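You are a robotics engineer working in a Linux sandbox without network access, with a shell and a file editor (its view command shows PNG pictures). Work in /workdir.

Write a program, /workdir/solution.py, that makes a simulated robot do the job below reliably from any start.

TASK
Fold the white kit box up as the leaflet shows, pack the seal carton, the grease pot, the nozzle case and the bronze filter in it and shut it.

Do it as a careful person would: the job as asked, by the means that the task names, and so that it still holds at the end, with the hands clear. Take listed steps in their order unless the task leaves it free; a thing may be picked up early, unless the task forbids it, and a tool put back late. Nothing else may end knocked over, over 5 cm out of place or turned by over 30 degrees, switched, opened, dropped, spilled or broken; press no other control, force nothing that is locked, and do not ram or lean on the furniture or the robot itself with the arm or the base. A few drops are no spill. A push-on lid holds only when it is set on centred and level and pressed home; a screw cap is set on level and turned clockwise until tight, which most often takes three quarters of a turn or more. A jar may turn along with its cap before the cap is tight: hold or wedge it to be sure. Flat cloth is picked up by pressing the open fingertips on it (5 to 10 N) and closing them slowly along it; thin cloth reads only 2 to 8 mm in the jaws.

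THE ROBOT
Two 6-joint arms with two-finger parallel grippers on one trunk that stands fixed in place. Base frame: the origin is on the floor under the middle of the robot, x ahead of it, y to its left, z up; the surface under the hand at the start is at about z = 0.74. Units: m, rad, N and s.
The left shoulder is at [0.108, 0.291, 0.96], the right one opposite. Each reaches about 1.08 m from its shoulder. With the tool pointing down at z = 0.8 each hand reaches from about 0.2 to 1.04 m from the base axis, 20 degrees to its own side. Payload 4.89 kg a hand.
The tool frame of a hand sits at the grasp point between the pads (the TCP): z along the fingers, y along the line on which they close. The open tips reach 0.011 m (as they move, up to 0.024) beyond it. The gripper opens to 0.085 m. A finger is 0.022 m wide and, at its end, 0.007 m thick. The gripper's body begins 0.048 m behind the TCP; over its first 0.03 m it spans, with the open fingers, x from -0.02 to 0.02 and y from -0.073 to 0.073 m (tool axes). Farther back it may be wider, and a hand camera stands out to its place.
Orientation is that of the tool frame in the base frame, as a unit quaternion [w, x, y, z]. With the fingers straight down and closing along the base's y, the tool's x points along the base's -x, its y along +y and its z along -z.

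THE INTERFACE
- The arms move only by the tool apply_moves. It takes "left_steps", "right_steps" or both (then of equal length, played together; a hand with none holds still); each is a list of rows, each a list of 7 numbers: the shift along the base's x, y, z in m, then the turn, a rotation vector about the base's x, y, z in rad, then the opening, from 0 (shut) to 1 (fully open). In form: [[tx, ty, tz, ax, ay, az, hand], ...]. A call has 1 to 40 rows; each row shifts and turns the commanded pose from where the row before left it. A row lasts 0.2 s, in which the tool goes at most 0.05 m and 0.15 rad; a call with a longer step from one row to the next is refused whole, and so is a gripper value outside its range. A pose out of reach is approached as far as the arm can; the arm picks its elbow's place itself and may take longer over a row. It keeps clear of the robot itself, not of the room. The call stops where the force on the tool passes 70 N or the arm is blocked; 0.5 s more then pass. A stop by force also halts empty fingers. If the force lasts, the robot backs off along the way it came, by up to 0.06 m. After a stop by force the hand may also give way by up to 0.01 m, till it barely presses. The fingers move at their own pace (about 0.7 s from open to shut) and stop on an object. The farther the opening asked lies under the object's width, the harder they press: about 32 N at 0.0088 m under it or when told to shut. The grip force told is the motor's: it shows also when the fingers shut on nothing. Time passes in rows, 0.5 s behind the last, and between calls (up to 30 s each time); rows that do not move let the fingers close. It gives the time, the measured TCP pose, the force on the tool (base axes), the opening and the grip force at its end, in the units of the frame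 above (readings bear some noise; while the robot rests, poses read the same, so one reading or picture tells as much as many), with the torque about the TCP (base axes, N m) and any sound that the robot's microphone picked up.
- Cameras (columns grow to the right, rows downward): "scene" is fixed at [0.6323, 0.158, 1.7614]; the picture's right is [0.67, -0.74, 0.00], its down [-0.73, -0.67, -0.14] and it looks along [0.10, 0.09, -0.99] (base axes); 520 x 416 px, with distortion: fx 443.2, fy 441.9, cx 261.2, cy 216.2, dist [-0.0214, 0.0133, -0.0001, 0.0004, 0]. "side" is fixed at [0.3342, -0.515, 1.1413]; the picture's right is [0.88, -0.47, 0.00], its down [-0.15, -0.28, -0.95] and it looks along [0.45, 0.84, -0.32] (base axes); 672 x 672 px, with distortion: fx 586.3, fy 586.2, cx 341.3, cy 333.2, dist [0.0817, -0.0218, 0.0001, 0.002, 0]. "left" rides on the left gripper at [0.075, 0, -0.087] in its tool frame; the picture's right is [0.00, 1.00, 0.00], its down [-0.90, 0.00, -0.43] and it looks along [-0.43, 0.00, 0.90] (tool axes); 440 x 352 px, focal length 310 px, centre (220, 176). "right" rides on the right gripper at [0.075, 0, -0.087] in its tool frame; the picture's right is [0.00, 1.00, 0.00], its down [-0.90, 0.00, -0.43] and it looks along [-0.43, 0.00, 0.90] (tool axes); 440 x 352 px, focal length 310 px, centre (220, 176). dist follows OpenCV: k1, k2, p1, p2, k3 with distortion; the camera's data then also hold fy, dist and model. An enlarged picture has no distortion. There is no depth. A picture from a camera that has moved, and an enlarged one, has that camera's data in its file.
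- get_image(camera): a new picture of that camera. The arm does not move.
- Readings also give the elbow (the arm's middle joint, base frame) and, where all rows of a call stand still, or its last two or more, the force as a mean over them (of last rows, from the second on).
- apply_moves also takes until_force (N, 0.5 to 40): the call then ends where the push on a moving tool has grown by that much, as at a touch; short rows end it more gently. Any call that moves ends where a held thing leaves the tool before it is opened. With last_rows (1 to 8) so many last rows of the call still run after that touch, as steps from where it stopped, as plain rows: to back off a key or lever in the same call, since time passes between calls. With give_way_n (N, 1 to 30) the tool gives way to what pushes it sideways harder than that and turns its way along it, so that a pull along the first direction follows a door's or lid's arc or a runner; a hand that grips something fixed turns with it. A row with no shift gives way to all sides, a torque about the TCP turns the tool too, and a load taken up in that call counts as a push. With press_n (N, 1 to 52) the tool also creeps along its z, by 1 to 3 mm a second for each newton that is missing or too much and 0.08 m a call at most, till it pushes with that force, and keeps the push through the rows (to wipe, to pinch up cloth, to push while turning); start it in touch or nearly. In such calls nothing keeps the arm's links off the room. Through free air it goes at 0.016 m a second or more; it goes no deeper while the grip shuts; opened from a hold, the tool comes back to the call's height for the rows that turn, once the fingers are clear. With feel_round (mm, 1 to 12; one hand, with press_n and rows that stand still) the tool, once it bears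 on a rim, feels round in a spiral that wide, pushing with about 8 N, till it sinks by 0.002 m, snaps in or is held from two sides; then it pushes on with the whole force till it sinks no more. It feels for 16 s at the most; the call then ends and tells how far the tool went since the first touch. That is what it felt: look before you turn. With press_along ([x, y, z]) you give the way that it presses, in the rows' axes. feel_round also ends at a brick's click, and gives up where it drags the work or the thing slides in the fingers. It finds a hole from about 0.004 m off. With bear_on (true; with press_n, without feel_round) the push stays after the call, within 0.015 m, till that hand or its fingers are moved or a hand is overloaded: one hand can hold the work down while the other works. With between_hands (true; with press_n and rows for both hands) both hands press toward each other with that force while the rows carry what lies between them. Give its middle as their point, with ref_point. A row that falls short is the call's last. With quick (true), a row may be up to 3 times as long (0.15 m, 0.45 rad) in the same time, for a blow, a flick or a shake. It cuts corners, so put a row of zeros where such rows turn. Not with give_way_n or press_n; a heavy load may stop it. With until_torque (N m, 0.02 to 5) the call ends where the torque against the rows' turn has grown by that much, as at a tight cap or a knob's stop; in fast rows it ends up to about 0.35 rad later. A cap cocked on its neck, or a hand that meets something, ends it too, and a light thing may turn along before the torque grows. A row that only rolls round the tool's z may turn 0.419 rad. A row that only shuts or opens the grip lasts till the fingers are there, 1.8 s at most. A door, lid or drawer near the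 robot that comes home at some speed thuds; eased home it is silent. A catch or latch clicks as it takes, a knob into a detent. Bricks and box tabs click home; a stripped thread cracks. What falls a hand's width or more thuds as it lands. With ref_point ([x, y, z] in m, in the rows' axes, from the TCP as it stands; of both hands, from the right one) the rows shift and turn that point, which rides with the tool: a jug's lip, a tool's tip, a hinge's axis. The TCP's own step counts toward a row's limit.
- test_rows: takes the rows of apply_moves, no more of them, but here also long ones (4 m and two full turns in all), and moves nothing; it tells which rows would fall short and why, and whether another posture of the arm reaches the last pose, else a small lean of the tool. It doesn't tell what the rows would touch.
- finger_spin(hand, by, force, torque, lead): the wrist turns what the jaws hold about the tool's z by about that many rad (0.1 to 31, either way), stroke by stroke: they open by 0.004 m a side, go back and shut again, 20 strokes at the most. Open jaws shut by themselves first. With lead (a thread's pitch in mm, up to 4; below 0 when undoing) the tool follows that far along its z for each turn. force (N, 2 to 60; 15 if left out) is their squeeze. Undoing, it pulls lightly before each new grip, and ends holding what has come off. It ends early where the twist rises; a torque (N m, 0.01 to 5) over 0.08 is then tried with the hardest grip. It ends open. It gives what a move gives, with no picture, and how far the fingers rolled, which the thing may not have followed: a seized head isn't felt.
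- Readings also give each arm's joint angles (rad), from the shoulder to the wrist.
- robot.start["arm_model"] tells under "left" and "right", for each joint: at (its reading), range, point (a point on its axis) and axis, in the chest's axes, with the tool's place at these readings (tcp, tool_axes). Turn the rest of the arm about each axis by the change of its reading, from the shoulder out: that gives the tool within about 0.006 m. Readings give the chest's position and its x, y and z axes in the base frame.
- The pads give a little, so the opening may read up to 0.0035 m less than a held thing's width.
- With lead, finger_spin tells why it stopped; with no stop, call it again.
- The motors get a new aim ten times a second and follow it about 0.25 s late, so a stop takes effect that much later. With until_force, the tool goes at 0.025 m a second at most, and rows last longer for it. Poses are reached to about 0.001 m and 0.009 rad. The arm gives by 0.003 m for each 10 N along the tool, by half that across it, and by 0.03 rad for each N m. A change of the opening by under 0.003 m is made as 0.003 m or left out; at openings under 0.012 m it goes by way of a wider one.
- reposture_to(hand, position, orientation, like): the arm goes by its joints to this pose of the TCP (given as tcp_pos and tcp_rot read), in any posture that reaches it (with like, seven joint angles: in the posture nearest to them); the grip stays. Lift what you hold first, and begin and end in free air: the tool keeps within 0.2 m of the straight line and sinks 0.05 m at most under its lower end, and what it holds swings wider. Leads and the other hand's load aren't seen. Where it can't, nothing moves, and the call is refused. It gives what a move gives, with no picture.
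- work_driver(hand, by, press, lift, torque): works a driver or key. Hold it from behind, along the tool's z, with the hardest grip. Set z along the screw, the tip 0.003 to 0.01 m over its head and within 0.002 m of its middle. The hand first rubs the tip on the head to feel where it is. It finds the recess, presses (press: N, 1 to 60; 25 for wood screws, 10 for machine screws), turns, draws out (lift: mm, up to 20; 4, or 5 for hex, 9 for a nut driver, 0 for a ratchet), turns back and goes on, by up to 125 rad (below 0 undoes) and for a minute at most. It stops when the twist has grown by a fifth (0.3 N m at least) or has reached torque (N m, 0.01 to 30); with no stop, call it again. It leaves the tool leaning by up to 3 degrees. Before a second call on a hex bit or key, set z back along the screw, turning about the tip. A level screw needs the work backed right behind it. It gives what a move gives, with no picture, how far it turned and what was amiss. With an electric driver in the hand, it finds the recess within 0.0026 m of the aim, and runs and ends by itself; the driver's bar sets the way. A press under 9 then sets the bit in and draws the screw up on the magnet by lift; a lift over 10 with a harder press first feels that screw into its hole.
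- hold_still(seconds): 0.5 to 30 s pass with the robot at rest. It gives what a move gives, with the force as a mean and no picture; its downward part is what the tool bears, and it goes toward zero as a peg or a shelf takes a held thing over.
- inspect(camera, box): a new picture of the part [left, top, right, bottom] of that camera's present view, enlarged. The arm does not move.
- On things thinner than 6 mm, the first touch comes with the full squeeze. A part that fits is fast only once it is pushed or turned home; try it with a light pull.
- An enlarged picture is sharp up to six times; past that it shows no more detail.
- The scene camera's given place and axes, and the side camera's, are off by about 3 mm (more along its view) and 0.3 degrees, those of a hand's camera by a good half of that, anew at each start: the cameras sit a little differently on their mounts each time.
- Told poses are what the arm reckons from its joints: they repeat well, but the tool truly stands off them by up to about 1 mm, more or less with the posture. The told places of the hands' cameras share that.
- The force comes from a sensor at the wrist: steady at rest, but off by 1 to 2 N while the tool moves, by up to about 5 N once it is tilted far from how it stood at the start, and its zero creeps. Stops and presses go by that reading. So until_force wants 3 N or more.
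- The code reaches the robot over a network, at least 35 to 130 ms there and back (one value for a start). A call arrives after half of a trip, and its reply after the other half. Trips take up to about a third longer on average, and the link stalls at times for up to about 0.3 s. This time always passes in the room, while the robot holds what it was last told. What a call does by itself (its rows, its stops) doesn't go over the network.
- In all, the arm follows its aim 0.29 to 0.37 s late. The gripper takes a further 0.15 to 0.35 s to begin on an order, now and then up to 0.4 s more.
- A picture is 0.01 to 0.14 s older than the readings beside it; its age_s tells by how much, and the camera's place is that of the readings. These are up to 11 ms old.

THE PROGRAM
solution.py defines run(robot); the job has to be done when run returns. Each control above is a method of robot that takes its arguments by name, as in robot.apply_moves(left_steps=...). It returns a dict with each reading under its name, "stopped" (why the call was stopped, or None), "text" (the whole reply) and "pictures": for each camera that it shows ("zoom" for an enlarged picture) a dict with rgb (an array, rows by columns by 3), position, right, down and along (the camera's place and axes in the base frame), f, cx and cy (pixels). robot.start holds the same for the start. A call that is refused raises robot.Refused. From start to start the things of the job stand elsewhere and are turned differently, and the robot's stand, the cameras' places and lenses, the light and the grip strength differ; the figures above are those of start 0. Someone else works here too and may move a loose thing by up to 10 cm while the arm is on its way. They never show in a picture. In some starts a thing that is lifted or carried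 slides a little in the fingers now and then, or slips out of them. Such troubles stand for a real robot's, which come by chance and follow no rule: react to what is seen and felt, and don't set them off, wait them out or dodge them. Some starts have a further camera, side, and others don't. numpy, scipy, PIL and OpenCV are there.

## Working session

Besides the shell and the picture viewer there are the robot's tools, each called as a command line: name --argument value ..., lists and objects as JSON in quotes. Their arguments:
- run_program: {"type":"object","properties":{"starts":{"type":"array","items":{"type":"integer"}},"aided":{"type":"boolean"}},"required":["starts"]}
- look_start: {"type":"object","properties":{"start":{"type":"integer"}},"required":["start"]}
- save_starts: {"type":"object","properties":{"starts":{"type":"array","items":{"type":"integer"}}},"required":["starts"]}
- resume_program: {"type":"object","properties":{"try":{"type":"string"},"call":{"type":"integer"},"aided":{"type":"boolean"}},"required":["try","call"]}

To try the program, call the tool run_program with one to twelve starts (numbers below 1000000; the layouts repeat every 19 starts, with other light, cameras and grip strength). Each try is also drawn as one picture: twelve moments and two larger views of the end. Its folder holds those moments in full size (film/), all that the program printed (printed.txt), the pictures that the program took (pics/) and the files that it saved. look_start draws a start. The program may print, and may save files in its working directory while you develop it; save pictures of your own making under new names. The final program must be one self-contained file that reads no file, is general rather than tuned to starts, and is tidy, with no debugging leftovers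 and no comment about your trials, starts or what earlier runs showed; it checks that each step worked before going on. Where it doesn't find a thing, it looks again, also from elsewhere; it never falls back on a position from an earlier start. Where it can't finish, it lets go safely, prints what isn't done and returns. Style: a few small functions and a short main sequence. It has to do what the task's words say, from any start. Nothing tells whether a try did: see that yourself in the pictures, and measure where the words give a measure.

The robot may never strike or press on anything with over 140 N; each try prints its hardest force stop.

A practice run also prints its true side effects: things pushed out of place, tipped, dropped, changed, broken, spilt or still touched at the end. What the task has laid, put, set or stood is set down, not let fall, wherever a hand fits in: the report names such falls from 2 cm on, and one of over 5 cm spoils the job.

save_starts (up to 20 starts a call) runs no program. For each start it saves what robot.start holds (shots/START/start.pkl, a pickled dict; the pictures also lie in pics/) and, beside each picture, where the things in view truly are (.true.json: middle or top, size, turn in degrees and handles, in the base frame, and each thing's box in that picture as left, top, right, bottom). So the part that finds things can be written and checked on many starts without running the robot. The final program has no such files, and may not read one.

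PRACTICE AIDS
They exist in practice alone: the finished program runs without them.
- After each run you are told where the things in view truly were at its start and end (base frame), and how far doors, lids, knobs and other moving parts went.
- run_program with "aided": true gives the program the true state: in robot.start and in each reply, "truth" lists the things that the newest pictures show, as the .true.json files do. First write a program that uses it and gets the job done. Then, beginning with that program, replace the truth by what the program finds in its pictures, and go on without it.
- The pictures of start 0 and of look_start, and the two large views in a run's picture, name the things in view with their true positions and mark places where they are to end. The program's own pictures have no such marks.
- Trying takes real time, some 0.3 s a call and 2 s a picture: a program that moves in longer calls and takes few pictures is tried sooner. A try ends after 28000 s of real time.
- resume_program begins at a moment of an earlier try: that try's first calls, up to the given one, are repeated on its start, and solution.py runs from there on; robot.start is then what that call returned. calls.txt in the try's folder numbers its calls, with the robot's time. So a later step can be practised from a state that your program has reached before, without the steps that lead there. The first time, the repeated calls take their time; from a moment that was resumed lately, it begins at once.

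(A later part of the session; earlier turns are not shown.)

run_program --starts '[999,1005,1006,1001,994,988]'

```text
start 999: the program ran to its end; ended at 1054 s after 454 calls; force stops 0; side effects: none; picture: runs/068_start999/film.png
truly, at the start (base frame, m): white kit box middle [0.597, 0.115, 0.741], turned -112.0 degrees; seal carton middle [0.728, 0.293, 0.749], turned -79.0 degrees; white kit box inside top [0.598, 0.114, 0.743], turned -112.0 degrees; grease pot middle [0.54, 0.336, 0.75], turned 171.0 degrees; nozzle case middle [0.592, -0.083, 0.749], turned 5.0 degrees; bronze filter middle [0.717, -0.048, 0.754], turned -162.0 degrees; blue flush bottle middle [0.503, -0.124, 0.782], turned 22.0 degrees; green primer bottle middle [0.503, -0.182, 0.777], turned 22.0 degrees; white kit box right side middle [0.557, 0.014, 0.741], turned to 0.0 degrees (shut 90.0, open 0.0); white kit box right back ear middle [0.64, -0.019, 0.742], turned to 0.0 degrees (shut 90.0, open 0.0); yellow oil bottle middle [0.503, -0.24, 0.779], turned 22.0 degrees; white kit box right front ear middle [0.47, 0.049, 0.741], turned to -0.0 degrees (shut 90.0, open 0.0); white kit box right lid wing middle [0.727, -0.042, 0.741], turned to -0.0 degrees (shut 90.0, open 0.0); black caddy middle [0.685, -0.24, 0.753], turned 0.0 degrees; purple threadlocker bottle middle [0.503, -0.298, 0.775], turned 22.0 degrees; white kit box back wall middle [0.681, 0.081, 0.741], turned to -0.0 degrees (shut 90.0, open 0.0)
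truly, at the end (base frame, m): white kit box middle [0.54, 0.166, 0.741], turned -90.0 degrees; seal carton middle [0.523, 0.201, 0.752], turned -179.0 degrees; white kit box inside top [0.541, 0.166, 0.743], turned -90.0 degrees; grease pot middle [0.577, 0.203, 0.753], turned 172.0 degrees; nozzle case middle [0.529, 0.129, 0.752], turned 180.0 degrees; bronze filter middle [0.583, 0.13, 0.754], turned -162.0 degrees; yellow oil bottle middle [0.503, -0.24, 0.779], turned 22.0 degrees; green primer bottle middle [0.503, -0.182, 0.777], turned 22.0 degrees; purple threadlocker bottle middle [0.503, -0.298, 0.775], turned 22.0 degrees; blue flush bottle middle [0.503, -0.124, 0.782], turned 22.0 degrees; white kit box left front ear middle [0.474, 0.225, 0.763], turned to 89.5 degrees (shut 90.0, open 0.0); red sealant bottle middle [0.503, -0.356, 0.775], turned 22.0 degrees; white kit box left lid wing middle [0.544, 0.247, 0.768], turned to 93.2 degrees (shut 90.0, open 0.0); white kit box left side middle [0.539, 0.253, 0.763], turned to 89.9 degrees (shut 90.0, open 0.0); white kit box wall top middle [0.474, 0.166, 0.784], turned to 92.2 degrees (shut 90.0, open 0.0); white kit box lid flap middle [0.482, 0.166, 0.767], turned to 86.4 degrees (shut 90.0, open 0.0)
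truly, parts that move: white kit box right side turns from 90 (shut) to 0 (open) degrees: 0 at the start, 0 to 147.3 on the way, 89.4 at the end; white kit box right back ear turns from 90 (shut) to 0 (open) degrees: 0 at the start, -31.3 to 169 on the way, 89.3 at the end; white kit box right front ear turns from 90 (shut) to 0 (open) degrees: -0 at the start, -31.3 to 166.7 on the way, 89.5 at the end; white kit box right lid wing turns from 90 (shut) to 0 (open) degrees: -0 at the start, -0 to 172 on the way, 95.6 at the end; white kit box back wall turns from 90 (shut) to 0 (open) degrees: -0 at the start, -0.5 to 90.6 on the way, 87 at the end; white kit box left front ear turns from 90 (shut) to 0 (open) degrees: -0 at the start, -47.2 to 170.3 on the way, 89.5 at the end; white kit box inner wall turns from 90 (shut) to 0 (open) degrees: -0 at the start, -0 to 109.8 on the way, 86.9 at the end; white kit box wall top turns from 90 (shut) to 0 (open) degrees: -0 at the start, -0.2 to 96.7 on the way, 92.2 at the end
Trouble (set the parts aside): stopped in row 14 (left hand): the held thing left the tool; the commanded pose is now the measured one.
The box is folded, packed and shut.

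start 1005: the program ran to its end; ended at 1034 s after 453 calls; force stops 0; side effects: none; picture: runs/068_start1005/film.png
truly, at the start (base frame, m): white kit box middle [0.583, 0.12, 0.742], turned -103.0 degrees; seal carton middle [0.771, 0.373, 0.749], turned -167.0 degrees; white kit box inside top [0.585, 0.12, 0.743], turned -103.0 degrees; grease pot middle [0.549, 0.325, 0.75], turned 158.0 degrees; nozzle case middle [0.641, -0.082, 0.749], turned -134.0 degrees; bronze filter middle [0.517, -0.045, 0.751], turned -103.0 degrees; blue flush bottle middle [0.503, -0.124, 0.782], turned 22.0 degrees; white kit box right side middle [0.558, 0.015, 0.742], turned to -0.0 degrees (shut 90.0, open 0.0); green primer bottle middle [0.503, -0.182, 0.777], turned 22.0 degrees; white kit box right back ear middle [0.646, -0.005, 0.742], turned to 0.0 degrees (shut 90.0, open 0.0); white kit box right front ear middle [0.468, 0.037, 0.742], turned to -0.0 degrees (shut 90.0, open 0.0); yellow oil bottle middle [0.503, -0.24, 0.779], turned 22.0 degrees; white kit box right lid wing middle [0.735, -0.016, 0.741], turned to 0.0 degrees (shut 90.0, open 0.0); white kit box back wall middle [0.672, 0.099, 0.742], turned to -0.0 degrees (shut 90.0, open 0.0); white kit box front wall middle [0.495, 0.141, 0.742], turned to -0.1 degrees (shut 90.0, open 0.0); black caddy middle [0.685, -0.24, 0.753], turned 0.0 degrees
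truly, at the end (base frame, m): white kit box middle [0.534, 0.164, 0.741], turned -89.0 degrees; seal carton middle [0.518, 0.198, 0.752], turned -179.0 degrees; white kit box inside top [0.536, 0.164, 0.743], turned -89.0 degrees; grease pot middle [0.571, 0.199, 0.753], turned 130.0 degrees; nozzle case middle [0.522, 0.126, 0.752], turned -178.0 degrees; bronze filter middle [0.579, 0.126, 0.754], turned -103.0 degrees; yellow oil bottle middle [0.503, -0.24, 0.779], turned 22.0 degrees; green primer bottle middle [0.503, -0.182, 0.777], turned 22.0 degrees; purple threadlocker bottle middle [0.503, -0.298, 0.775], turned 22.0 degrees; blue flush bottle middle [0.503, -0.124, 0.782], turned 22.0 degrees; white kit box left lid wing middle [0.537, 0.245, 0.768], turned to 93.2 degrees (shut 90.0, open 0.0); white kit box left side middle [0.533, 0.25, 0.763], turned to 89.4 degrees (shut 90.0, open 0.0); white kit box left front ear middle [0.467, 0.222, 0.763], turned to 89.5 degrees (shut 90.0, open 0.0); red sealant bottle middle [0.503, -0.356, 0.775], turned 22.0 degrees; white kit box wall top middle [0.468, 0.163, 0.785], turned to 87.5 degrees (shut 90.0, open 0.0); white kit box lid middle [0.541, 0.164, 0.784], turned to 93.2 degrees (shut 90.0, open 0.0)
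truly, parts that move: white kit box right side turns from 90 (shut) to 0 (open) degrees: -0 at the start, -0 to 147.2 on the way, 89.1 at the end; white kit box right back ear turns from 90 (shut) to 0 (open) degrees: 0 at the start, -30.6 to 168.3 on the way, 89.4 at the end; white kit box right front ear turns from 90 (shut) to 0 (open) degrees: -0 at the start, -30.7 to 168.1 on the way, 89.5 at the end; white kit box right lid wing turns from 90 (shut) to 0 (open) degrees: 0 at the start, 0 to 172 on the way, 94.7 at the end; white kit box back wall turns from 90 (shut) to 0 (open) degrees: -0 at the start, -0.3 to 90.6 on the way, 87.1 at the end; white kit box front wall turns from 90 (shut) to 0 (open) degrees: -0.1 at the start, -0.1 to 90 on the way, 89.3 at the end; white kit box left front ear turns from 90 (shut) to 0 (open) degrees: -0 at the start, -45.2 to 170.3 on the way, 89.5 at the end; white kit box left side turns from 90 (shut) to 0 (open) degrees: -0 at the start, -0 to 150.7 on the way, 89.4 at the end
Trouble (set the parts aside): the seal carton is not where it was.
The box is folded, packed and shut.

start 1006: the program ran to its end; ended at 1078 s after 456 calls; force stops 0; side effects: none; picture: runs/068_start1006/film.png
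truly, at the start (base frame, m): white kit box middle [0.665, 0.146, 0.741], turned -96.0 degrees; seal carton middle [0.789, 0.395, 0.749], turned 85.0 degrees; white kit box inside top [0.667, 0.145, 0.743], turned -96.0 degrees; grease pot middle [0.798, 0.299, 0.75], turned -1.0 degrees; nozzle case middle [0.572, -0.006, 0.749], turned -49.0 degrees; bronze filter middle [0.7, -0.01, 0.751], turned -74.0 degrees; blue flush bottle middle [0.553, -0.074, 0.782], turned 22.0 degrees; green primer bottle middle [0.553, -0.132, 0.777], turned 22.0 degrees; yellow oil bottle middle [0.553, -0.19, 0.779], turned 22.0 degrees; black caddy middle [0.735, -0.19, 0.753], turned 0.0 degrees; white kit box right side middle [0.653, 0.038, 0.741], turned to 0.0 degrees (shut 90.0, open 0.0); purple threadlocker bottle middle [0.553, -0.248, 0.775], turned 22.0 degrees; white kit box right back ear middle [0.742, 0.028, 0.741], turned to 0.0 degrees (shut 90.0, open 0.0); white kit box right front ear middle [0.561, 0.049, 0.741], turned to -0.0 degrees (shut 90.0, open 0.0); red sealant bottle middle [0.553, -0.306, 0.775], turned 22.0 degrees; white kit box right lid wing middle [0.832, 0.028, 0.741], turned to 0.0 degrees (shut 90.0, open 0.0)
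truly, at the end (base frame, m): white kit box middle [0.584, 0.159, 0.741], turned -90.0 degrees; seal carton middle [0.567, 0.196, 0.752], turned 0.0 degrees; white kit box inside top [0.586, 0.159, 0.743], turned -90.0 degrees; grease pot middle [0.623, 0.194, 0.753], turned 0.0 degrees; nozzle case middle [0.572, 0.123, 0.752], turned -180.0 degrees; bronze filter middle [0.628, 0.124, 0.754], turned -63.0 degrees; yellow oil bottle middle [0.553, -0.19, 0.779], turned 22.0 degrees; purple threadlocker bottle middle [0.553, -0.248, 0.775], turned 22.0 degrees; green primer bottle middle [0.553, -0.132, 0.777], turned 22.0 degrees; red sealant bottle middle [0.553, -0.306, 0.775], turned 22.0 degrees; white kit box left front ear middle [0.518, 0.219, 0.763], turned to 89.5 degrees (shut 90.0, open 0.0); blue flush bottle middle [0.553, -0.074, 0.782], turned 22.0 degrees; white kit box left side middle [0.584, 0.246, 0.763], turned to 89.4 degrees (shut 90.0, open 0.0); white kit box left lid wing middle [0.589, 0.24, 0.769], turned to 93.4 degrees (shut 90.0, open 0.0); white kit box wall top middle [0.518, 0.159, 0.784], turned to 91.8 degrees (shut 90.0, open 0.0); white kit box lid flap middle [0.526, 0.159, 0.768], turned to 86.7 degrees (shut 90.0, open 0.0)
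truly, parts that move: white kit box right side turns from 90 (shut) to 0 (open) degrees: 0 at the start, 0 to 148.9 on the way, 89.3 at the end; white kit box right back ear turns from 90 (shut) to 0 (open) degrees: 0 at the start, -38 to 167.5 on the way, 89.3 at the end; white kit box right front ear turns from 90 (shut) to 0 (open) degrees: -0 at the start, -38.1 to 167 on the way, 89.5 at the end; white kit box right lid wing turns from 90 (shut) to 0 (open) degrees: 0 at the start, -0.1 to 172 on the way, 95.2 at the end; white kit box left front ear turns from 90 (shut) to 0 (open) degrees: -0 at the start, -44.2 to 169.3 on the way, 89.5 at the end; white kit box inner wall turns from 90 (shut) to 0 (open) degrees: 0 at the start, -0.3 to 109.5 on the way, 87.3 at the end; white kit box wall top turns from 90 (shut) to 0 (open) degrees: -0 at the start, -0.7 to 96.8 on the way, 91.8 at the end; white kit box front wall turns from 90 (shut) to 0 (open) degrees: -0 at the start, -0.1 to 89.9 on the way, 89.3 at the end
Trouble (pack the parts): the bronze filter is not where it was.
The box is folded, packed and shut.

start 1001: the program ran to its end; ended at 1115 s after 468 calls; force stops 1, the hardest at 70 N; side effects: none; picture: runs/068_start1001/film.png
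truly, at the start (base frame, m): white kit box middle [0.837, 0.146, 0.742], turned 71.0 degrees; seal carton middle [0.692, 0.394, 0.749], turned 32.0 degrees; white kit box inside top [0.835, 0.147, 0.743], turned 71.0 degrees; grease pot middle [0.901, 0.353, 0.75], turned 134.0 degrees; nozzle case middle [0.683, -0.038, 0.749], turned 120.0 degrees; bronze filter middle [0.792, -0.012, 0.751], turned 145.0 degrees; blue flush bottle middle [0.603, -0.124, 0.782], turned 22.0 degrees; green primer bottle middle [0.603, -0.182, 0.777], turned 22.0 degrees; yellow oil bottle middle [0.603, -0.24, 0.779], turned 22.0 degrees; white kit box lid flap middle [0.594, 0.23, 0.741], turned to 0.0 degrees (shut 90.0, open 0.0); purple threadlocker bottle middle [0.603, -0.298, 0.775], turned 22.0 degrees; white kit box right lid wing middle [0.7, 0.297, 0.741], turned to 0.0 degrees (shut 90.0, open 0.0); white kit box left lid wing middle [0.636, 0.112, 0.741], turned to 0.0 degrees (shut 90.0, open 0.0); white kit box left back ear middle [0.717, 0.074, 0.742], turned to 0.0 degrees (shut 90.0, open 0.0); white kit box lid middle [0.67, 0.204, 0.741], turned to 0.0 degrees (shut 90.0, open 0.0); black caddy middle [0.785, -0.24, 0.753], turned 0.0 degrees
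truly, at the end (base frame, m): white kit box middle [0.634, 0.159, 0.741], turned -89.0 degrees; seal carton middle [0.616, 0.194, 0.752], turned 1.0 degrees; white kit box inside top [0.636, 0.159, 0.743], turned -89.0 degrees; grease pot middle [0.673, 0.195, 0.753], turned 151.0 degrees; nozzle case middle [0.622, 0.122, 0.752], turned 0.0 degrees; bronze filter middle [0.678, 0.122, 0.754], turned 146.0 degrees; yellow oil bottle middle [0.603, -0.24, 0.779], turned 22.0 degrees; green primer bottle middle [0.603, -0.182, 0.777], turned 22.0 degrees; purple threadlocker bottle middle [0.603, -0.298, 0.775], turned 22.0 degrees; blue flush bottle middle [0.603, -0.124, 0.782], turned 22.0 degrees; white kit box left front ear middle [0.567, 0.218, 0.763], turned to 89.5 degrees (shut 90.0, open 0.0); red sealant bottle middle [0.603, -0.356, 0.775], turned 22.0 degrees; white kit box wall top middle [0.568, 0.158, 0.785], turned to 87.4 degrees (shut 90.0, open 0.0); white kit box left side middle [0.633, 0.246, 0.763], turned to 89.0 degrees (shut 90.0, open 0.0); white kit box left lid wing middle [0.637, 0.24, 0.769], turned to 92.9 degrees (shut 90.0, open 0.0); white kit box front wall middle [0.564, 0.158, 0.763], turned to 89.3 degrees (shut 90.0, open 0.0)
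truly, parts that move: white kit box lid flap turns from 90 (shut) to 0 (open) degrees: 0 at the start, 0 to 108.3 on the way, 86.8 at the end; white kit box right lid wing turns from 90 (shut) to 0 (open) degrees: 0 at the start, 0 to 172 on the way, 95.1 at the end; white kit box left lid wing turns from 90 (shut) to 0 (open) degrees: 0 at the start, 0 to 172 on the way, 92.9 at the end; white kit box left back ear turns from 90 (shut) to 0 (open) degrees: 0 at the start, -31.9 to 169.2 on the way, 89.3 at the end; white kit box lid turns from 90 (shut) to 0 (open) degrees: 0 at the start, -9.8 to 92.6 on the way, 92.6 at the end; white kit box right back ear turns from 90 (shut) to 0 (open) degrees: 0 at the start, -33.5 to 167 on the way, 89.3 at the end; white kit box back wall turns from 90 (shut) to 0 (open) degrees: -0 at the start, -0.5 to 90.6 on the way, 87 at the end; white kit box right side turns from 90 (shut) to 0 (open) degrees: -0 at the start, -0 to 147.8 on the way, 89 at the end
Trouble (slide the blank into place): stopped in row 18 (left hand): the force on the tool passed its limit at 70 N (the readings are from after the stop); the commanded pose is now the measured one.
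The box is folded, packed and shut.

start 994: the program ran to its end; ended at 1029 s after 434 calls; force stops 0; side effects: none; picture: runs/068_start994/film.png
truly, at the start (base frame, m): white kit box middle [0.507, 0.195, 0.741], turned -90.0 degrees; seal carton middle [0.558, 0.423, 0.749], turned 97.0 degrees; white kit box inside top [0.509, 0.195, 0.743], turned -90.0 degrees; grease pot middle [0.456, 0.372, 0.75], turned 35.0 degrees; nozzle case middle [0.618, 0.023, 0.749], turned -130.0 degrees; bronze filter middle [0.458, 0.002, 0.751], turned -62.0 degrees; blue flush bottle middle [0.453, -0.074, 0.782], turned 22.0 degrees; green primer bottle middle [0.453, -0.132, 0.777], turned 22.0 degrees; white kit box right back ear middle [0.598, 0.088, 0.741], turned to 0.0 degrees (shut 90.0, open 0.0); white kit box right side middle [0.508, 0.087, 0.741], turned to 0.0 degrees (shut 90.0, open 0.0); yellow oil bottle middle [0.453, -0.19, 0.779], turned 22.0 degrees; black caddy middle [0.635, -0.19, 0.753], turned 0.0 degrees; white kit box left front ear middle [0.414, 0.302, 0.741], turned to -0.0 degrees (shut 90.0, open 0.0); white kit box right lid wing middle [0.687, 0.099, 0.741], turned to 0.0 degrees (shut 90.0, open 0.0); white kit box right front ear middle [0.415, 0.086, 0.741], turned to -0.0 degrees (shut 90.0, open 0.0); white kit box left side middle [0.506, 0.303, 0.741], turned to 0.0 degrees (shut 90.0, open 0.0)
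truly, at the end (base frame, m): white kit box middle [0.497, 0.17, 0.741], turned -91.0 degrees; seal carton middle [0.479, 0.206, 0.752], turned -2.0 degrees; white kit box inside top [0.498, 0.17, 0.743], turned -91.0 degrees; grease pot middle [0.534, 0.206, 0.753], turned -25.0 degrees; nozzle case middle [0.481, 0.133, 0.752], turned 178.0 degrees; bronze filter middle [0.539, 0.132, 0.754], turned -137.0 degrees; yellow oil bottle middle [0.453, -0.19, 0.779], turned 22.0 degrees; purple threadlocker bottle middle [0.453, -0.248, 0.775], turned 22.0 degrees; green primer bottle middle [0.453, -0.132, 0.777], turned 22.0 degrees; red sealant bottle middle [0.453, -0.306, 0.775], turned 22.0 degrees; white kit box left lid wing middle [0.503, 0.251, 0.769], turned to 93.9 degrees (shut 90.0, open 0.0); white kit box left side middle [0.499, 0.257, 0.763], turned to 89.3 degrees (shut 90.0, open 0.0); white kit box left front ear middle [0.432, 0.232, 0.763], turned to 89.5 degrees (shut 90.0, open 0.0); blue flush bottle middle [0.453, -0.074, 0.782], turned 22.0 degrees; white kit box wall top middle [0.431, 0.172, 0.785], turned to 90.6 degrees (shut 90.0, open 0.0); black caddy middle [0.635, -0.19, 0.753], turned 0.0 degrees
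truly, parts that move: white kit box right back ear turns from 90 (shut) to 0 (open) degrees: 0 at the start, -27.9 to 167.1 on the way, 89.3 at the end; white kit box right side turns from 90 (shut) to 0 (open) degrees: 0 at the start, 0 to 146.4 on the way, 89.1 at the end; white kit box left front ear turns from 90 (shut) to 0 (open) degrees: -0 at the start, -34.1 to 168.9 on the way, 89.5 at the end; white kit box right lid wing turns from 90 (shut) to 0 (open) degrees: 0 at the start, 0 to 172 on the way, 94.8 at the end; white kit box right front ear turns from 90 (shut) to 0 (open) degrees: -0 at the start, -27.9 to 169.6 on the way, 89.5 at the end; white kit box left side turns from 90 (shut) to 0 (open) degrees: 0 at the start, 0 to 147.9 on the way, 89.3 at the end; white kit box left back ear turns from 90 (shut) to 0 (open) degrees: 0 at the start, -34 to 168 on the way, 89.3 at the end; white kit box front wall turns from 90 (shut) to 0 (open) degrees: -0 at the start, -0.1 to 89.7 on the way, 89.3 at the end
The box is folded, packed and shut.

start 988: the program ran to its end; ended at 1041 s after 439 calls; force stops 0; side effects: none; picture: runs/068_start988/film.png
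truly, at the start (base frame, m): white kit box middle [0.767, 0.197, 0.741], turned -105.0 degrees; seal carton middle [0.62, 0.364, 0.749], turned 58.0 degrees; white kit box inside top [0.769, 0.197, 0.743], turned -105.0 degrees; grease pot middle [0.652, 0.436, 0.75], turned 3.0 degrees; nozzle case middle [0.678, 0.017, 0.749], turned -26.0 degrees; bronze filter middle [0.843, 0.004, 0.751], turned 7.0 degrees; blue flush bottle middle [0.603, -0.074, 0.782], turned 22.0 degrees; green primer bottle middle [0.603, -0.132, 0.777], turned 22.0 degrees; yellow oil bottle middle [0.603, -0.19, 0.779], turned 22.0 degrees; purple threadlocker bottle middle [0.603, -0.248, 0.775], turned 22.0 degrees; white kit box right front ear middle [0.649, 0.118, 0.741], turned to -0.0 degrees (shut 90.0, open 0.0); black caddy middle [0.785, -0.19, 0.753], turned 0.0 degrees; red sealant bottle middle [0.603, -0.306, 0.775], turned 22.0 degrees; white kit box right side middle [0.739, 0.093, 0.741], turned to 0.0 degrees (shut 90.0, open 0.0); white kit box inner wall middle [0.632, 0.234, 0.741], turned to 0.0 degrees (shut 90.0, open 0.0); white kit box right back ear middle [0.826, 0.07, 0.741], turned to 0.0 degrees (shut 90.0, open 0.0)
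truly, at the end (base frame, m): white kit box middle [0.634, 0.161, 0.741], turned -90.0 degrees; seal carton middle [0.612, 0.196, 0.752], turned 1.0 degrees; white kit box inside top [0.636, 0.161, 0.743], turned -90.0 degrees; grease pot middle [0.671, 0.198, 0.753], turned -42.0 degrees; nozzle case middle [0.622, 0.124, 0.752], turned 1.0 degrees; bronze filter middle [0.677, 0.125, 0.754], turned 25.0 degrees; yellow oil bottle middle [0.603, -0.19, 0.779], turned 22.0 degrees; purple threadlocker bottle middle [0.603, -0.248, 0.775], turned 22.0 degrees; green primer bottle middle [0.603, -0.132, 0.777], turned 22.0 degrees; red sealant bottle middle [0.603, -0.306, 0.775], turned 22.0 degrees; white kit box left front ear middle [0.567, 0.22, 0.763], turned to 89.5 degrees (shut 90.0, open 0.0); blue flush bottle middle [0.603, -0.074, 0.782], turned 22.0 degrees; white kit box wall top middle [0.568, 0.161, 0.784], turned to 92.3 degrees (shut 90.0, open 0.0); white kit box left side middle [0.633, 0.248, 0.763], turned to 89.4 degrees (shut 90.0, open 0.0); white kit box left lid wing middle [0.638, 0.243, 0.768], turned to 92.6 degrees (shut 90.0, open 0.0); white kit box front wall middle [0.564, 0.161, 0.763], turned to 89.3 degrees (shut 90.0, open 0.0)
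truly, parts that move: white kit box right front ear turns from 90 (shut) to 0 (open) degrees: -0 at the start, -39.1 to 166.7 on the way, 89.5 at the end; white kit box right side turns from 90 (shut) to 0 (open) degrees: 0 at the start, 0 to 149.1 on the way, 89.6 at the end; white kit box inner wall turns from 90 (shut) to 0 (open) degrees: 0 at the start, -0.1 to 108.2 on the way, 86.8 at the end; white kit box right back ear turns from 90 (shut) to 0 (open) degrees: 0 at the start, -39.1 to 167 on the way, 89.3 at the end; white kit box wall top turns from 90 (shut) to 0 (open) degrees: -0 at the start, -0.5 to 97.7 on the way, 92.3 at the end; white kit box left front ear turns from 90 (shut) to 0 (open) degrees: -0 at the start, -30.7 to 169.7 on the way, 89.5 at the end; white kit box front wall turns from 90 (shut) to 0 (open) degrees: -0 at the start, -0.1 to 89.9 on the way, 89.3 at the end; white kit box left side turns from 90 (shut) to 0 (open) degrees: 0 at the start, 0 to 147.2 on the way, 89.4 at the end
The box is folded, packed and shut.
```

```bash
cd /workdir; ls runs | tail -20; cat runs/068_start1001/printed.txt | tail; cat runs/068_start1001/calls.txt | head -90
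```

```text
064_start20
064_start21
064_start24
064_start25
064_start29
064_start34
065_start25
066_start25
067_start23
067_start27
067_start28
067_start31
067_start33
067_start34
068_start1001
068_start1005
068_start1006
068_start988
068_start994
068_start999
Trouble (slide the blank into place): stopped in row 18 (left hand): the force on the tool passed its limit at 70 N (the readings are from after the stop); the commanded pose is now the measured one.
The box is folded, packed and shut.
1 3.6 s apply_moves
2 3.6 s get_image
3 7.2 s apply_moves
4 7.3 s get_image
5 9.8 s apply_moves
6 9.9 s get_image
7 14.0 s apply_moves
8 18.3 s apply_moves
9 20.3 s apply_moves
10 23.9 s apply_moves
11 23.9 s get_image
12 27.5 s apply_moves
13 27.5 s get_image
14 30.1 s apply_moves
15 30.2 s get_image
16 38.3 s apply_moves
17 38.4 s get_image
18 43.2 s apply_moves
19 45.6 s apply_moves
20 52.2 s apply_moves
21 55.7 s apply_moves
22 57.4 s apply_moves
23 59.2 s apply_moves
24 62.8 s apply_moves
25 62.8 s get_image
26 66.4 s apply_moves
27 66.5 s get_image
28 69.0 s apply_moves
29 69.1 s get_image
30 76.7 s apply_moves
31 76.8 s get_image
32 81.7 s apply_moves
33 83.3 s apply_moves
34 89.5 s apply_moves
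35 93.1 s apply_moves
36 94.6 s apply_moves
37 96.4 s apply_moves
38 99.9 s apply_moves
39 100.0 s get_image
40 103.6 s apply_moves
41 103.6 s get_image
42 106.2 s apply_moves
43 106.3 s get_image
44 115.9 s apply_moves
45 115.9 s get_image
46 121.1 s apply_moves
47 123.5 s apply_moves
48 129.9 s apply_moves
49 133.4 s apply_moves
50 134.9 s apply_moves
51 136.7 s apply_moves
52 140.2 s apply_moves
53 140.3 s get_image
54 143.8 s apply_moves
55 143.9 s get_image
56 146.5 s apply_moves
57 146.5 s get_image
58 151.6 s apply_moves
59 151.7 s get_image
60 156.1 s apply_moves
61 157.5 s apply_moves
62 161.1 s apply_moves
63 162.4 s apply_moves
64 166.1 s apply_moves
65 171.9 s apply_moves
66 173.6 s apply_moves
67 176.4 s apply_moves
68 176.5 s get_image
69 180.3 s apply_moves
70 181.7 s apply_moves
71 185.2 s apply_moves
72 186.6 s apply_moves
73 190.3 s apply_moves
74 195.3 s apply_moves
75 197.1 s apply_moves
76 199.9 s apply_moves
77 199.9 s get_image
78 203.5 s apply_moves
79 204.9 s apply_moves
80 208.4 s apply_moves
81 209.8 s apply_moves
82 213.5 s apply_moves
83 218.2 s apply_moves
84 220.0 s apply_moves
85 222.8 s apply_moves
86 222.8 s get_image
87 226.2 s apply_moves
88 227.6 s apply_moves
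89 231.2 s apply_moves
90 232.5 s apply_moves
```

```bash
cd /workdir; cat solution.py | sed -n 1,330p
```

```text
"""Fold the kit box up, pack the four parts in it and shut it.

Lengths are in mm, angles in degrees and forces in N. The box's frame lies on the table under the
middle of its base, with x toward the lid and y to the left.
"""
import re
from collections import namedtuple
from contextlib import suppress

import cv2
import numpy as np
from scipy.ndimage import map_coordinates
from scipy.optimize import least_squares
from scipy.spatial.transform import Rotation

HANDS = ("left", "right")
SIGN = {"left": 1, "right": -1}
OTHER = {"left": "right", "right": "left"}
HIGH = 120  # fingertips at this height clear the bottles and the box's walls
WOOD = np.float32([190, 155, 108])  # pictures are balanced so that the table has this colour
CHART_X, CHART_Y = np.arange(250, 1150, 2.0), np.arange(-350, 700, 2.0)  # the area that is searched

# shows_at: the height of the part's colour; berth: its place in the box
Part = namedtuple("Part", "name colour length width bore shows_at berth")
PARTS = [Part("nozzle case", "orange", 62, 26, 0, 9, (-10, -38)),
         Part("bronze filter", "bronze", 29, 29, 17, 21, (42, -38)),
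         Part("seal carton", "green", 56, 40, 0, 9, (-14, 34)),
         Part("grease pot", "blue", 38, 38, 0, 17, (39, 34))]


class Setback(Exception):
    """A step did not go as it should."""


def require(condition, complaint):
    if not condition:
        raise Setback(complaint)


# ---------------------------------------------------------------- poses and motion

def unit(angle):
    return np.array([np.cos(np.radians(angle)), np.sin(np.radians(angle))])


def wrap(angle, period=360):
    return (angle + period / 2) % period - period / 2


def leaning(lean):
    return Rotation.from_rotvec([-lean[1], lean[0], 0], degrees=True)


def attitude(pose):
    """The tool's rotation in a pose [x, y, z, camera heading, lean in x, lean in y, gap]."""
    return leaning(pose[4:6]) * Rotation.from_euler("xz", [180, pose[3]], degrees=True)


def finger_length(gap):
    """How far the fingertips stand beyond the TCP."""
    return np.interp(gap, [0, 21, 42.5, 64, 85], [24.2, 24.4, 22.5, 18.2, 11.1])


class Frame:
    """An upright frame, placed and turned in the base frame."""

    def __init__(self, x, y, z, heading=0):
        self.origin, self.heading = np.array([x, y, z], float), heading
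        self.turn = Rotation.from_euler("z", heading, degrees=True)

    def world(self, points):
        return self.origin + self.turn.apply(points)

    def local(self, points):
        return self.turn.inv().apply(points - self.origin)

    def sub(self, x, y, heading=0):
        return Frame(*self.world([x, y, 0]), self.heading + heading)

    def tip(self, x, y, z, cam, lean=0, roll=0, gap=0, beside=(0, 0)):
        """The pose that puts the fingertips, or a point beside them (tool x, y), at x, y, z.

        The hand's camera stands out toward the heading cam. The hand leans that way by lean,
        and toward cam + 90 by roll.
        """
        tilt = lean * unit(self.heading + cam) + roll * unit(self.heading + cam + 90)
        pose = np.array([*self.world([x, y, z]), (self.heading + cam) % 360, *tilt, gap])
        pose[:3] -= attitude(pose).apply([*beside, finger_length(gap)])
        return pose


def raised(pose, by):
    return pose + [0, 0, by, 0, 0, 0, 0]


def opened(pose, gap):
    return np.append(pose[:6], gap)


def rows_through(poses):
    """The rows of apply_moves that lead from each pose to the next."""
    return [[*map(float, (*(b - a)[:3] / 1000, *(attitude(b) * attitude(a).inv()).as_rotvec(), min(b[6] / 85, 1)))]
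            for a, b in zip(poses, poses[1:])]


class Arms:
    """The two arms, moved through absolute poses."""

    def __init__(self, robot):
        self.robot, self.reading, self.clicks = robot, robot.start, 0
        self.aim = {hand: self.measured(hand) for hand in HANDS}

    def gap(self, hand):
        return self.reading[hand + "_finger_gap"] * 1000

    def force(self, hand):
        return np.array(self.reading[hand + "_ft_force"])

    def measured(self, hand):
        rotation = Rotation.from_quat(np.roll(self.reading[hand + "_tcp_rot"], -1))
        up = rotation.apply([0, 0, -1])
        lean = np.degrees(up[:2] / np.sinc(np.arccos(min(up[2], 1)) / np.pi))
        side = (leaning(lean).inv() * rotation).apply([1, 0, 0])
        cam = np.degrees(np.arctan2(side[1], side[0])) % 360
        return np.array([*np.array(self.reading[hand + "_tcp_pos"]) * 1000, cam, *lean, self.gap(hand)])

    def tips(self, hand):
        pose = self.measured(hand)
        return pose[:3] + attitude(pose).apply([0, 0, finger_length(pose[6])])

    def settle(self, *hands):
        """Take the measured poses as the commanded ones, which holds for unloaded hands."""
        for hand in hands:
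            self.aim[hand] = opened(self.measured(hand), self.aim[hand][6])

    def call(self, name, **arguments):
        try:
            self.reading = getattr(self.robot, name)(**arguments)
        except self.robot.Refused as refusal:
            raise Setback(refusal) from refusal
        self.clicks += self.reading["text"].count("click")

    def split(self, paths, step, turn):
        """Cut the hands' paths into rows of at most step mm and turn degrees."""
        paths = {hand: np.vstack([self.aim[hand], path]) for hand, path in paths.items()}
        legs = np.diff(list(paths.values()), axis=1)
        sizes = np.maximum(np.linalg.norm(legs[..., :3], axis=2) / step, np.linalg.norm(legs[..., 3:6], axis=2) / turn)
        counts = np.maximum(1, np.ceil(sizes.max(axis=0) - 1e-6)).astype(int)
        return {hand: [opened(pose, b[6]) for a, b, count in zip(path, path[1:], counts)
                       for pose in np.linspace(a, b, count + 1)[1:]] for hand, path in paths.items()}

    def move(self, paths, step=40, turn=8, laden=False, exact=True, **options):
        """Play {hand: pose or poses} together; tell whether an until_force ended the move."""
        poses = self.split(paths, step, turn)
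        self.call("apply_moves", **options,
                  **{hand + "_steps": rows_through([self.aim[hand], *poses[hand][:40]]) for hand in poses})
        stopped, short, played = self.reading["stopped"], "out of reach" in self.reading["text"], 40
        self.aim.update({hand: poses[hand][:40][-1] for hand in poses})
        if stopped or short or "press_n" in options:
            self.settle(*poses)
        if stopped and "left the tool" in stopped and not laden:  # the fingers have only come off the card
            stopped, played = None, int(re.search(r"row (\d+)", stopped)[1]) - 1
        require(not (short and exact), "a pose is out of reach")
        touched = bool(stopped) and "until_force" in options and ("changed by" in stopped or "limit" in stopped)
        require(touched or not stopped, stopped)
        rest = {hand: path[played:] for hand, path in poses.items() if path[played:]}
        return touched or (bool(rest) and self.move(rest, step, turn, laden, exact, **options))

    def travel(self, paths, exact=True):
        """Move through free air and come to rest."""
        paths = {hand: np.atleast_2d(path) for hand, path in paths.items()}
        self.move({hand: [*path, path[-1], path[-1]] for hand, path in paths.items()}, exact=exact)
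        self.settle(*paths)

    def lower(self, hand, pose):
        """Feel the way to a pose; tell whether something was touched before it."""
        return self.move({hand: pose}, step=2.5, until_force=4)

    def grip(self, hand, gap):
        self.move({hand: [opened(self.aim[hand], gap)] * 2})
        return self.gap(hand)

    def wait(self, seconds):
        self.call("hold_still", seconds=seconds)

    def picture(self, camera):
        return self.robot.get_image(camera=camera)["pictures"][camera]


# ---------------------------------------------------------------- pictures

def seen_from_above(picture, xs, ys, z):
    """The picture's colours at the points xs (rows) by ys (columns) of the level z; NaN off the picture."""
    points = np.dstack([*np.meshgrid(xs, ys, indexing="ij"), np.full((len(xs), len(ys)), z)])
    axes = np.transpose([picture[name] for name in ("right", "down", "along")])
    u, v, depth = np.moveaxis((points / 1000 - picture["position"]) @ axes, 2, 0)
    u, v = u / np.maximum(depth, 1e-3), v / np.maximum(depth, 1e-3)
    k1, k2, p1, p2, k3 = picture.get("dist", [0] * 5)
    r2 = np.minimum(u * u + v * v, 1)
    swell = 1 + r2 * (k1 + r2 * (k2 + r2 * k3))
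    column = picture["cx"] + picture["f"] * (u * swell + 2 * p1 * u * v + p2 * (r2 + 2 * u * u))
    row = picture["cy"] + picture.get("fy", picture["f"]) * (v * swell + 2 * p2 * u * v + p1 * (r2 + 2 * v * v))
    return cv2.remap(np.float32(picture["rgb"]), np.float32(column - 0.5), np.float32(row - 0.5),
                     cv2.INTER_LINEAR, borderValue=(np.nan,) * 3)


def square(size):
    return np.ones((size, size))


def ramp(value, low, high):
    return np.nan_to_num(np.clip((value - low) / (high - low), 0, 1))


def materials(picture, xs, ys, z):
    """Maps, from 0 to 1, of wood, white card (in shade too, or well lit) and each part's colour.

    The wood sets the white balance.
    """
    pixels = np.float32(picture["rgb"][::3, ::3]).reshape(-1, 3)
    pixels = pixels[(pixels[:, 2] < 0.78 * pixels[:, 0]) & (pixels.mean(axis=1) > 50)]
    gain = WOOD / np.median(pixels, axis=0) if len(pixels) else 1
    r, g, b = np.moveaxis(seen_from_above(picture, xs, ys, z) * gain + 4, 2, 0)
    cool, light = np.log(b / r) + 0.54, ramp(r + g + b, 0, 1000)
    orange = ramp(r - g - 0.44 * (r - b), 4, 12) * ramp(r - b, 15, 35) * ramp((g - b) - 0.15 * (r - b), 0, 8)
    bronze = ramp(-cool, 0.12, 0.25) * (1 - orange) * ramp(r - g, 5, 15)
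    glare = ramp(light, 0.55, 0.65)
    green, blue = ramp(g - np.maximum(r, b), 4, 14) * (1 - glare), ramp(b - np.maximum(r, g), 10, 25) * (1 - glare)
    plain = 1 - np.max([orange, bronze, green, blue], axis=0)
    white = ramp(cool, 0.14, 0.34) * plain
    return {"wood": ramp(-cool, -0.34, -0.14) * ramp(light, 0.15, 0.22) * plain,
            "white": white * ramp(light, 0.15, 0.22), "card": white * ramp(light, 0.33, 0.42),
            "orange": orange, "bronze": bronze, "green": green, "blue": blue, "light": light}


def shape(part, heading, grown=0):
    """A part's outline, filled, in cells of 1 mm."""
    x, y = np.mgrid[-44:45, -44:45]
    if part.length == part.width:
        return np.float32(np.hypot(x, y) <= part.width / 2 + grown)
    along, across = np.abs([x * c + y * s for c, s in (unit(heading), unit(heading + 90))])
    return np.float32((along <= part.length / 2 + grown) & (across <= part.width / 2 + grown))


def average(image, kernel):
    return cv2.filter2D(np.float32(image), -1, kernel / kernel.sum())[44:-44, 44:-44]


def match_part(part, picture, near, span=20):
    """How well, from 0 to 1, a part shows within span of the frame near, and its frame."""
    xs, ys = (c + np.arange(-span - 44, span + 45) for c in near.origin[:2])
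    seen = materials(picture, xs, ys, near.origin[2] + part.shows_at)
    colour, ground = seen[part.colour], seen["wood"] + seen["card"]
    best = 0, near
    for heading in range(0, 180 if part.length > part.width else 1, 4):
        body, rim = shape(part, heading), shape(part, heading) - shape(part, heading, -3)
        around = shape(part, heading, 9) - shape(part, heading, 2)
        score = average(cv2.dilate(colour, square(3)), rim) * (1 + average(ground - colour, around)) / 2
        if part.bore:
            bore, ring = shape(part, heading, part.bore / 2 - part.width / 2 - 2), shape(part, heading, -1.5)
            ring -= shape(part, heading, part.bore / 2 - part.width / 2 + 1)
            shine = average(seen["light"], ring)
            shade = 1 - average(seen["light"], bore) / (shine + 0.01)
            score *= ramp(np.maximum(shade, average(ground, bore)), -0.1, 0.25) * ramp(shine, 0.18, 0.3)
        else:
            score *= average(colour + seen["card"], body)
        i, j = np.unravel_index(score.argmax(), score.shape)
        if score[i, j] > best[0]:
            best = score[i, j], Frame(xs[i + 44], ys[j + 44], near.origin[2], heading)
    return best


def spot_part(part, pictures, table):
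    """The best match for a part among the patches of its colour in some pictures."""
    matches = [(0, None)]
    for picture in pictures:
        patches = materials(picture, CHART_X, CHART_Y, table + part.shows_at)[part.colour] > 0.5
        stats = cv2.connectedComponentsWithStats(np.uint8(patches))[2][1:]
        matches += [match_part(part, picture, Frame(CHART_X[top + h // 2], CHART_Y[left + w // 2], table))
                    for left, top, w, h, area in stats if 25 < area < 1200]
    return max(matches, key=lambda match: match[0])


# ---------------------------------------------------------------- the box in pictures

def blank_panels():
    """Each panel of the flat blank: its parent, a point of its crease, its outward heading, its outline."""
    def strip(x0, half0, x1, half1):
        return [(x0, half0), (x1, half1), (x1, -half1), (x0, -half0)]

    panels = {"base": (None, (0, 0), 0, strip(-69, 86.5, 69, 86.5)),
              "front wall": ("base", (-69, 0), 180, strip(-69, 88, -112, 88)),
              "wall top": ("front wall", (-112, 0), 180, strip(-112, 88, -119, 84)),
              "inner wall": ("wall top", (-119, 0), 180, strip(-119, 84, -160, 81)),
              "back wall": ("base", (69, 0), 0, strip(69, 87, 112.3, 87)),
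              "lid": ("back wall", (112.3, 0), 0, strip(112.3, 82.5, 240, 82.5)),
              "tuck": ("lid", (240, 0), 0, strip(240, 77, 275, 65.5))}
    for hand, s in SIGN.items():
        for name, parent, crease, out, corners in [
            ("side", "base", (0, 86.5), 90, [(-66.3, 86.5), (66.3, 86.5), (66.3, 129.7), (-66.3, 129.7)]),
            ("front ear", hand + " side", (-66, 0), 180,
             [(-66, 90), (-121.4, 90), (-121.4, 118), (-102, 127.7), (-66, 127.7)]),
            ("back ear", hand + " side", (66, 0), 0,
             [(66, 90), (116, 90), (116, 118), (96.5, 127.7), (66, 127.7)]),
            ("tab", "inner wall", (-160, 0), 180, [(-160, 30), (-163, 32), (-163, 64), (-160, 66)]),
            ("wing", "lid", (0, 82), 90,
             [(118.7, 82), (125, 95.5), (142, 109.5), (157, 117), (220.5, 117), (233.5, 82)]),
        ]:
            panels[hand + " " + name] = parent, np.multiply(crease, (1, s)), out * s, np.multiply(corners, (1, s))
    return panels


PANELS = blank_panels()
Match = namedtuple("Match", "box angles scale sound")


def folded(name, points, angles):
    """Where points of a panel of the flat blank are once the creases stand at these angles."""
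    while name:
        parent, crease, out, _ = PANELS[name]
        if angles.get(name):
            pivot = np.array([*crease, 1.5])
            points = pivot + leaning(-unit(out) * angles[name]).apply(points - pivot)
        name = parent
    return points


def lying(angles):
    """The names of the panels that lie on the table."""
    return [name for name, (_, _, _, corners) in PANELS.items()
```

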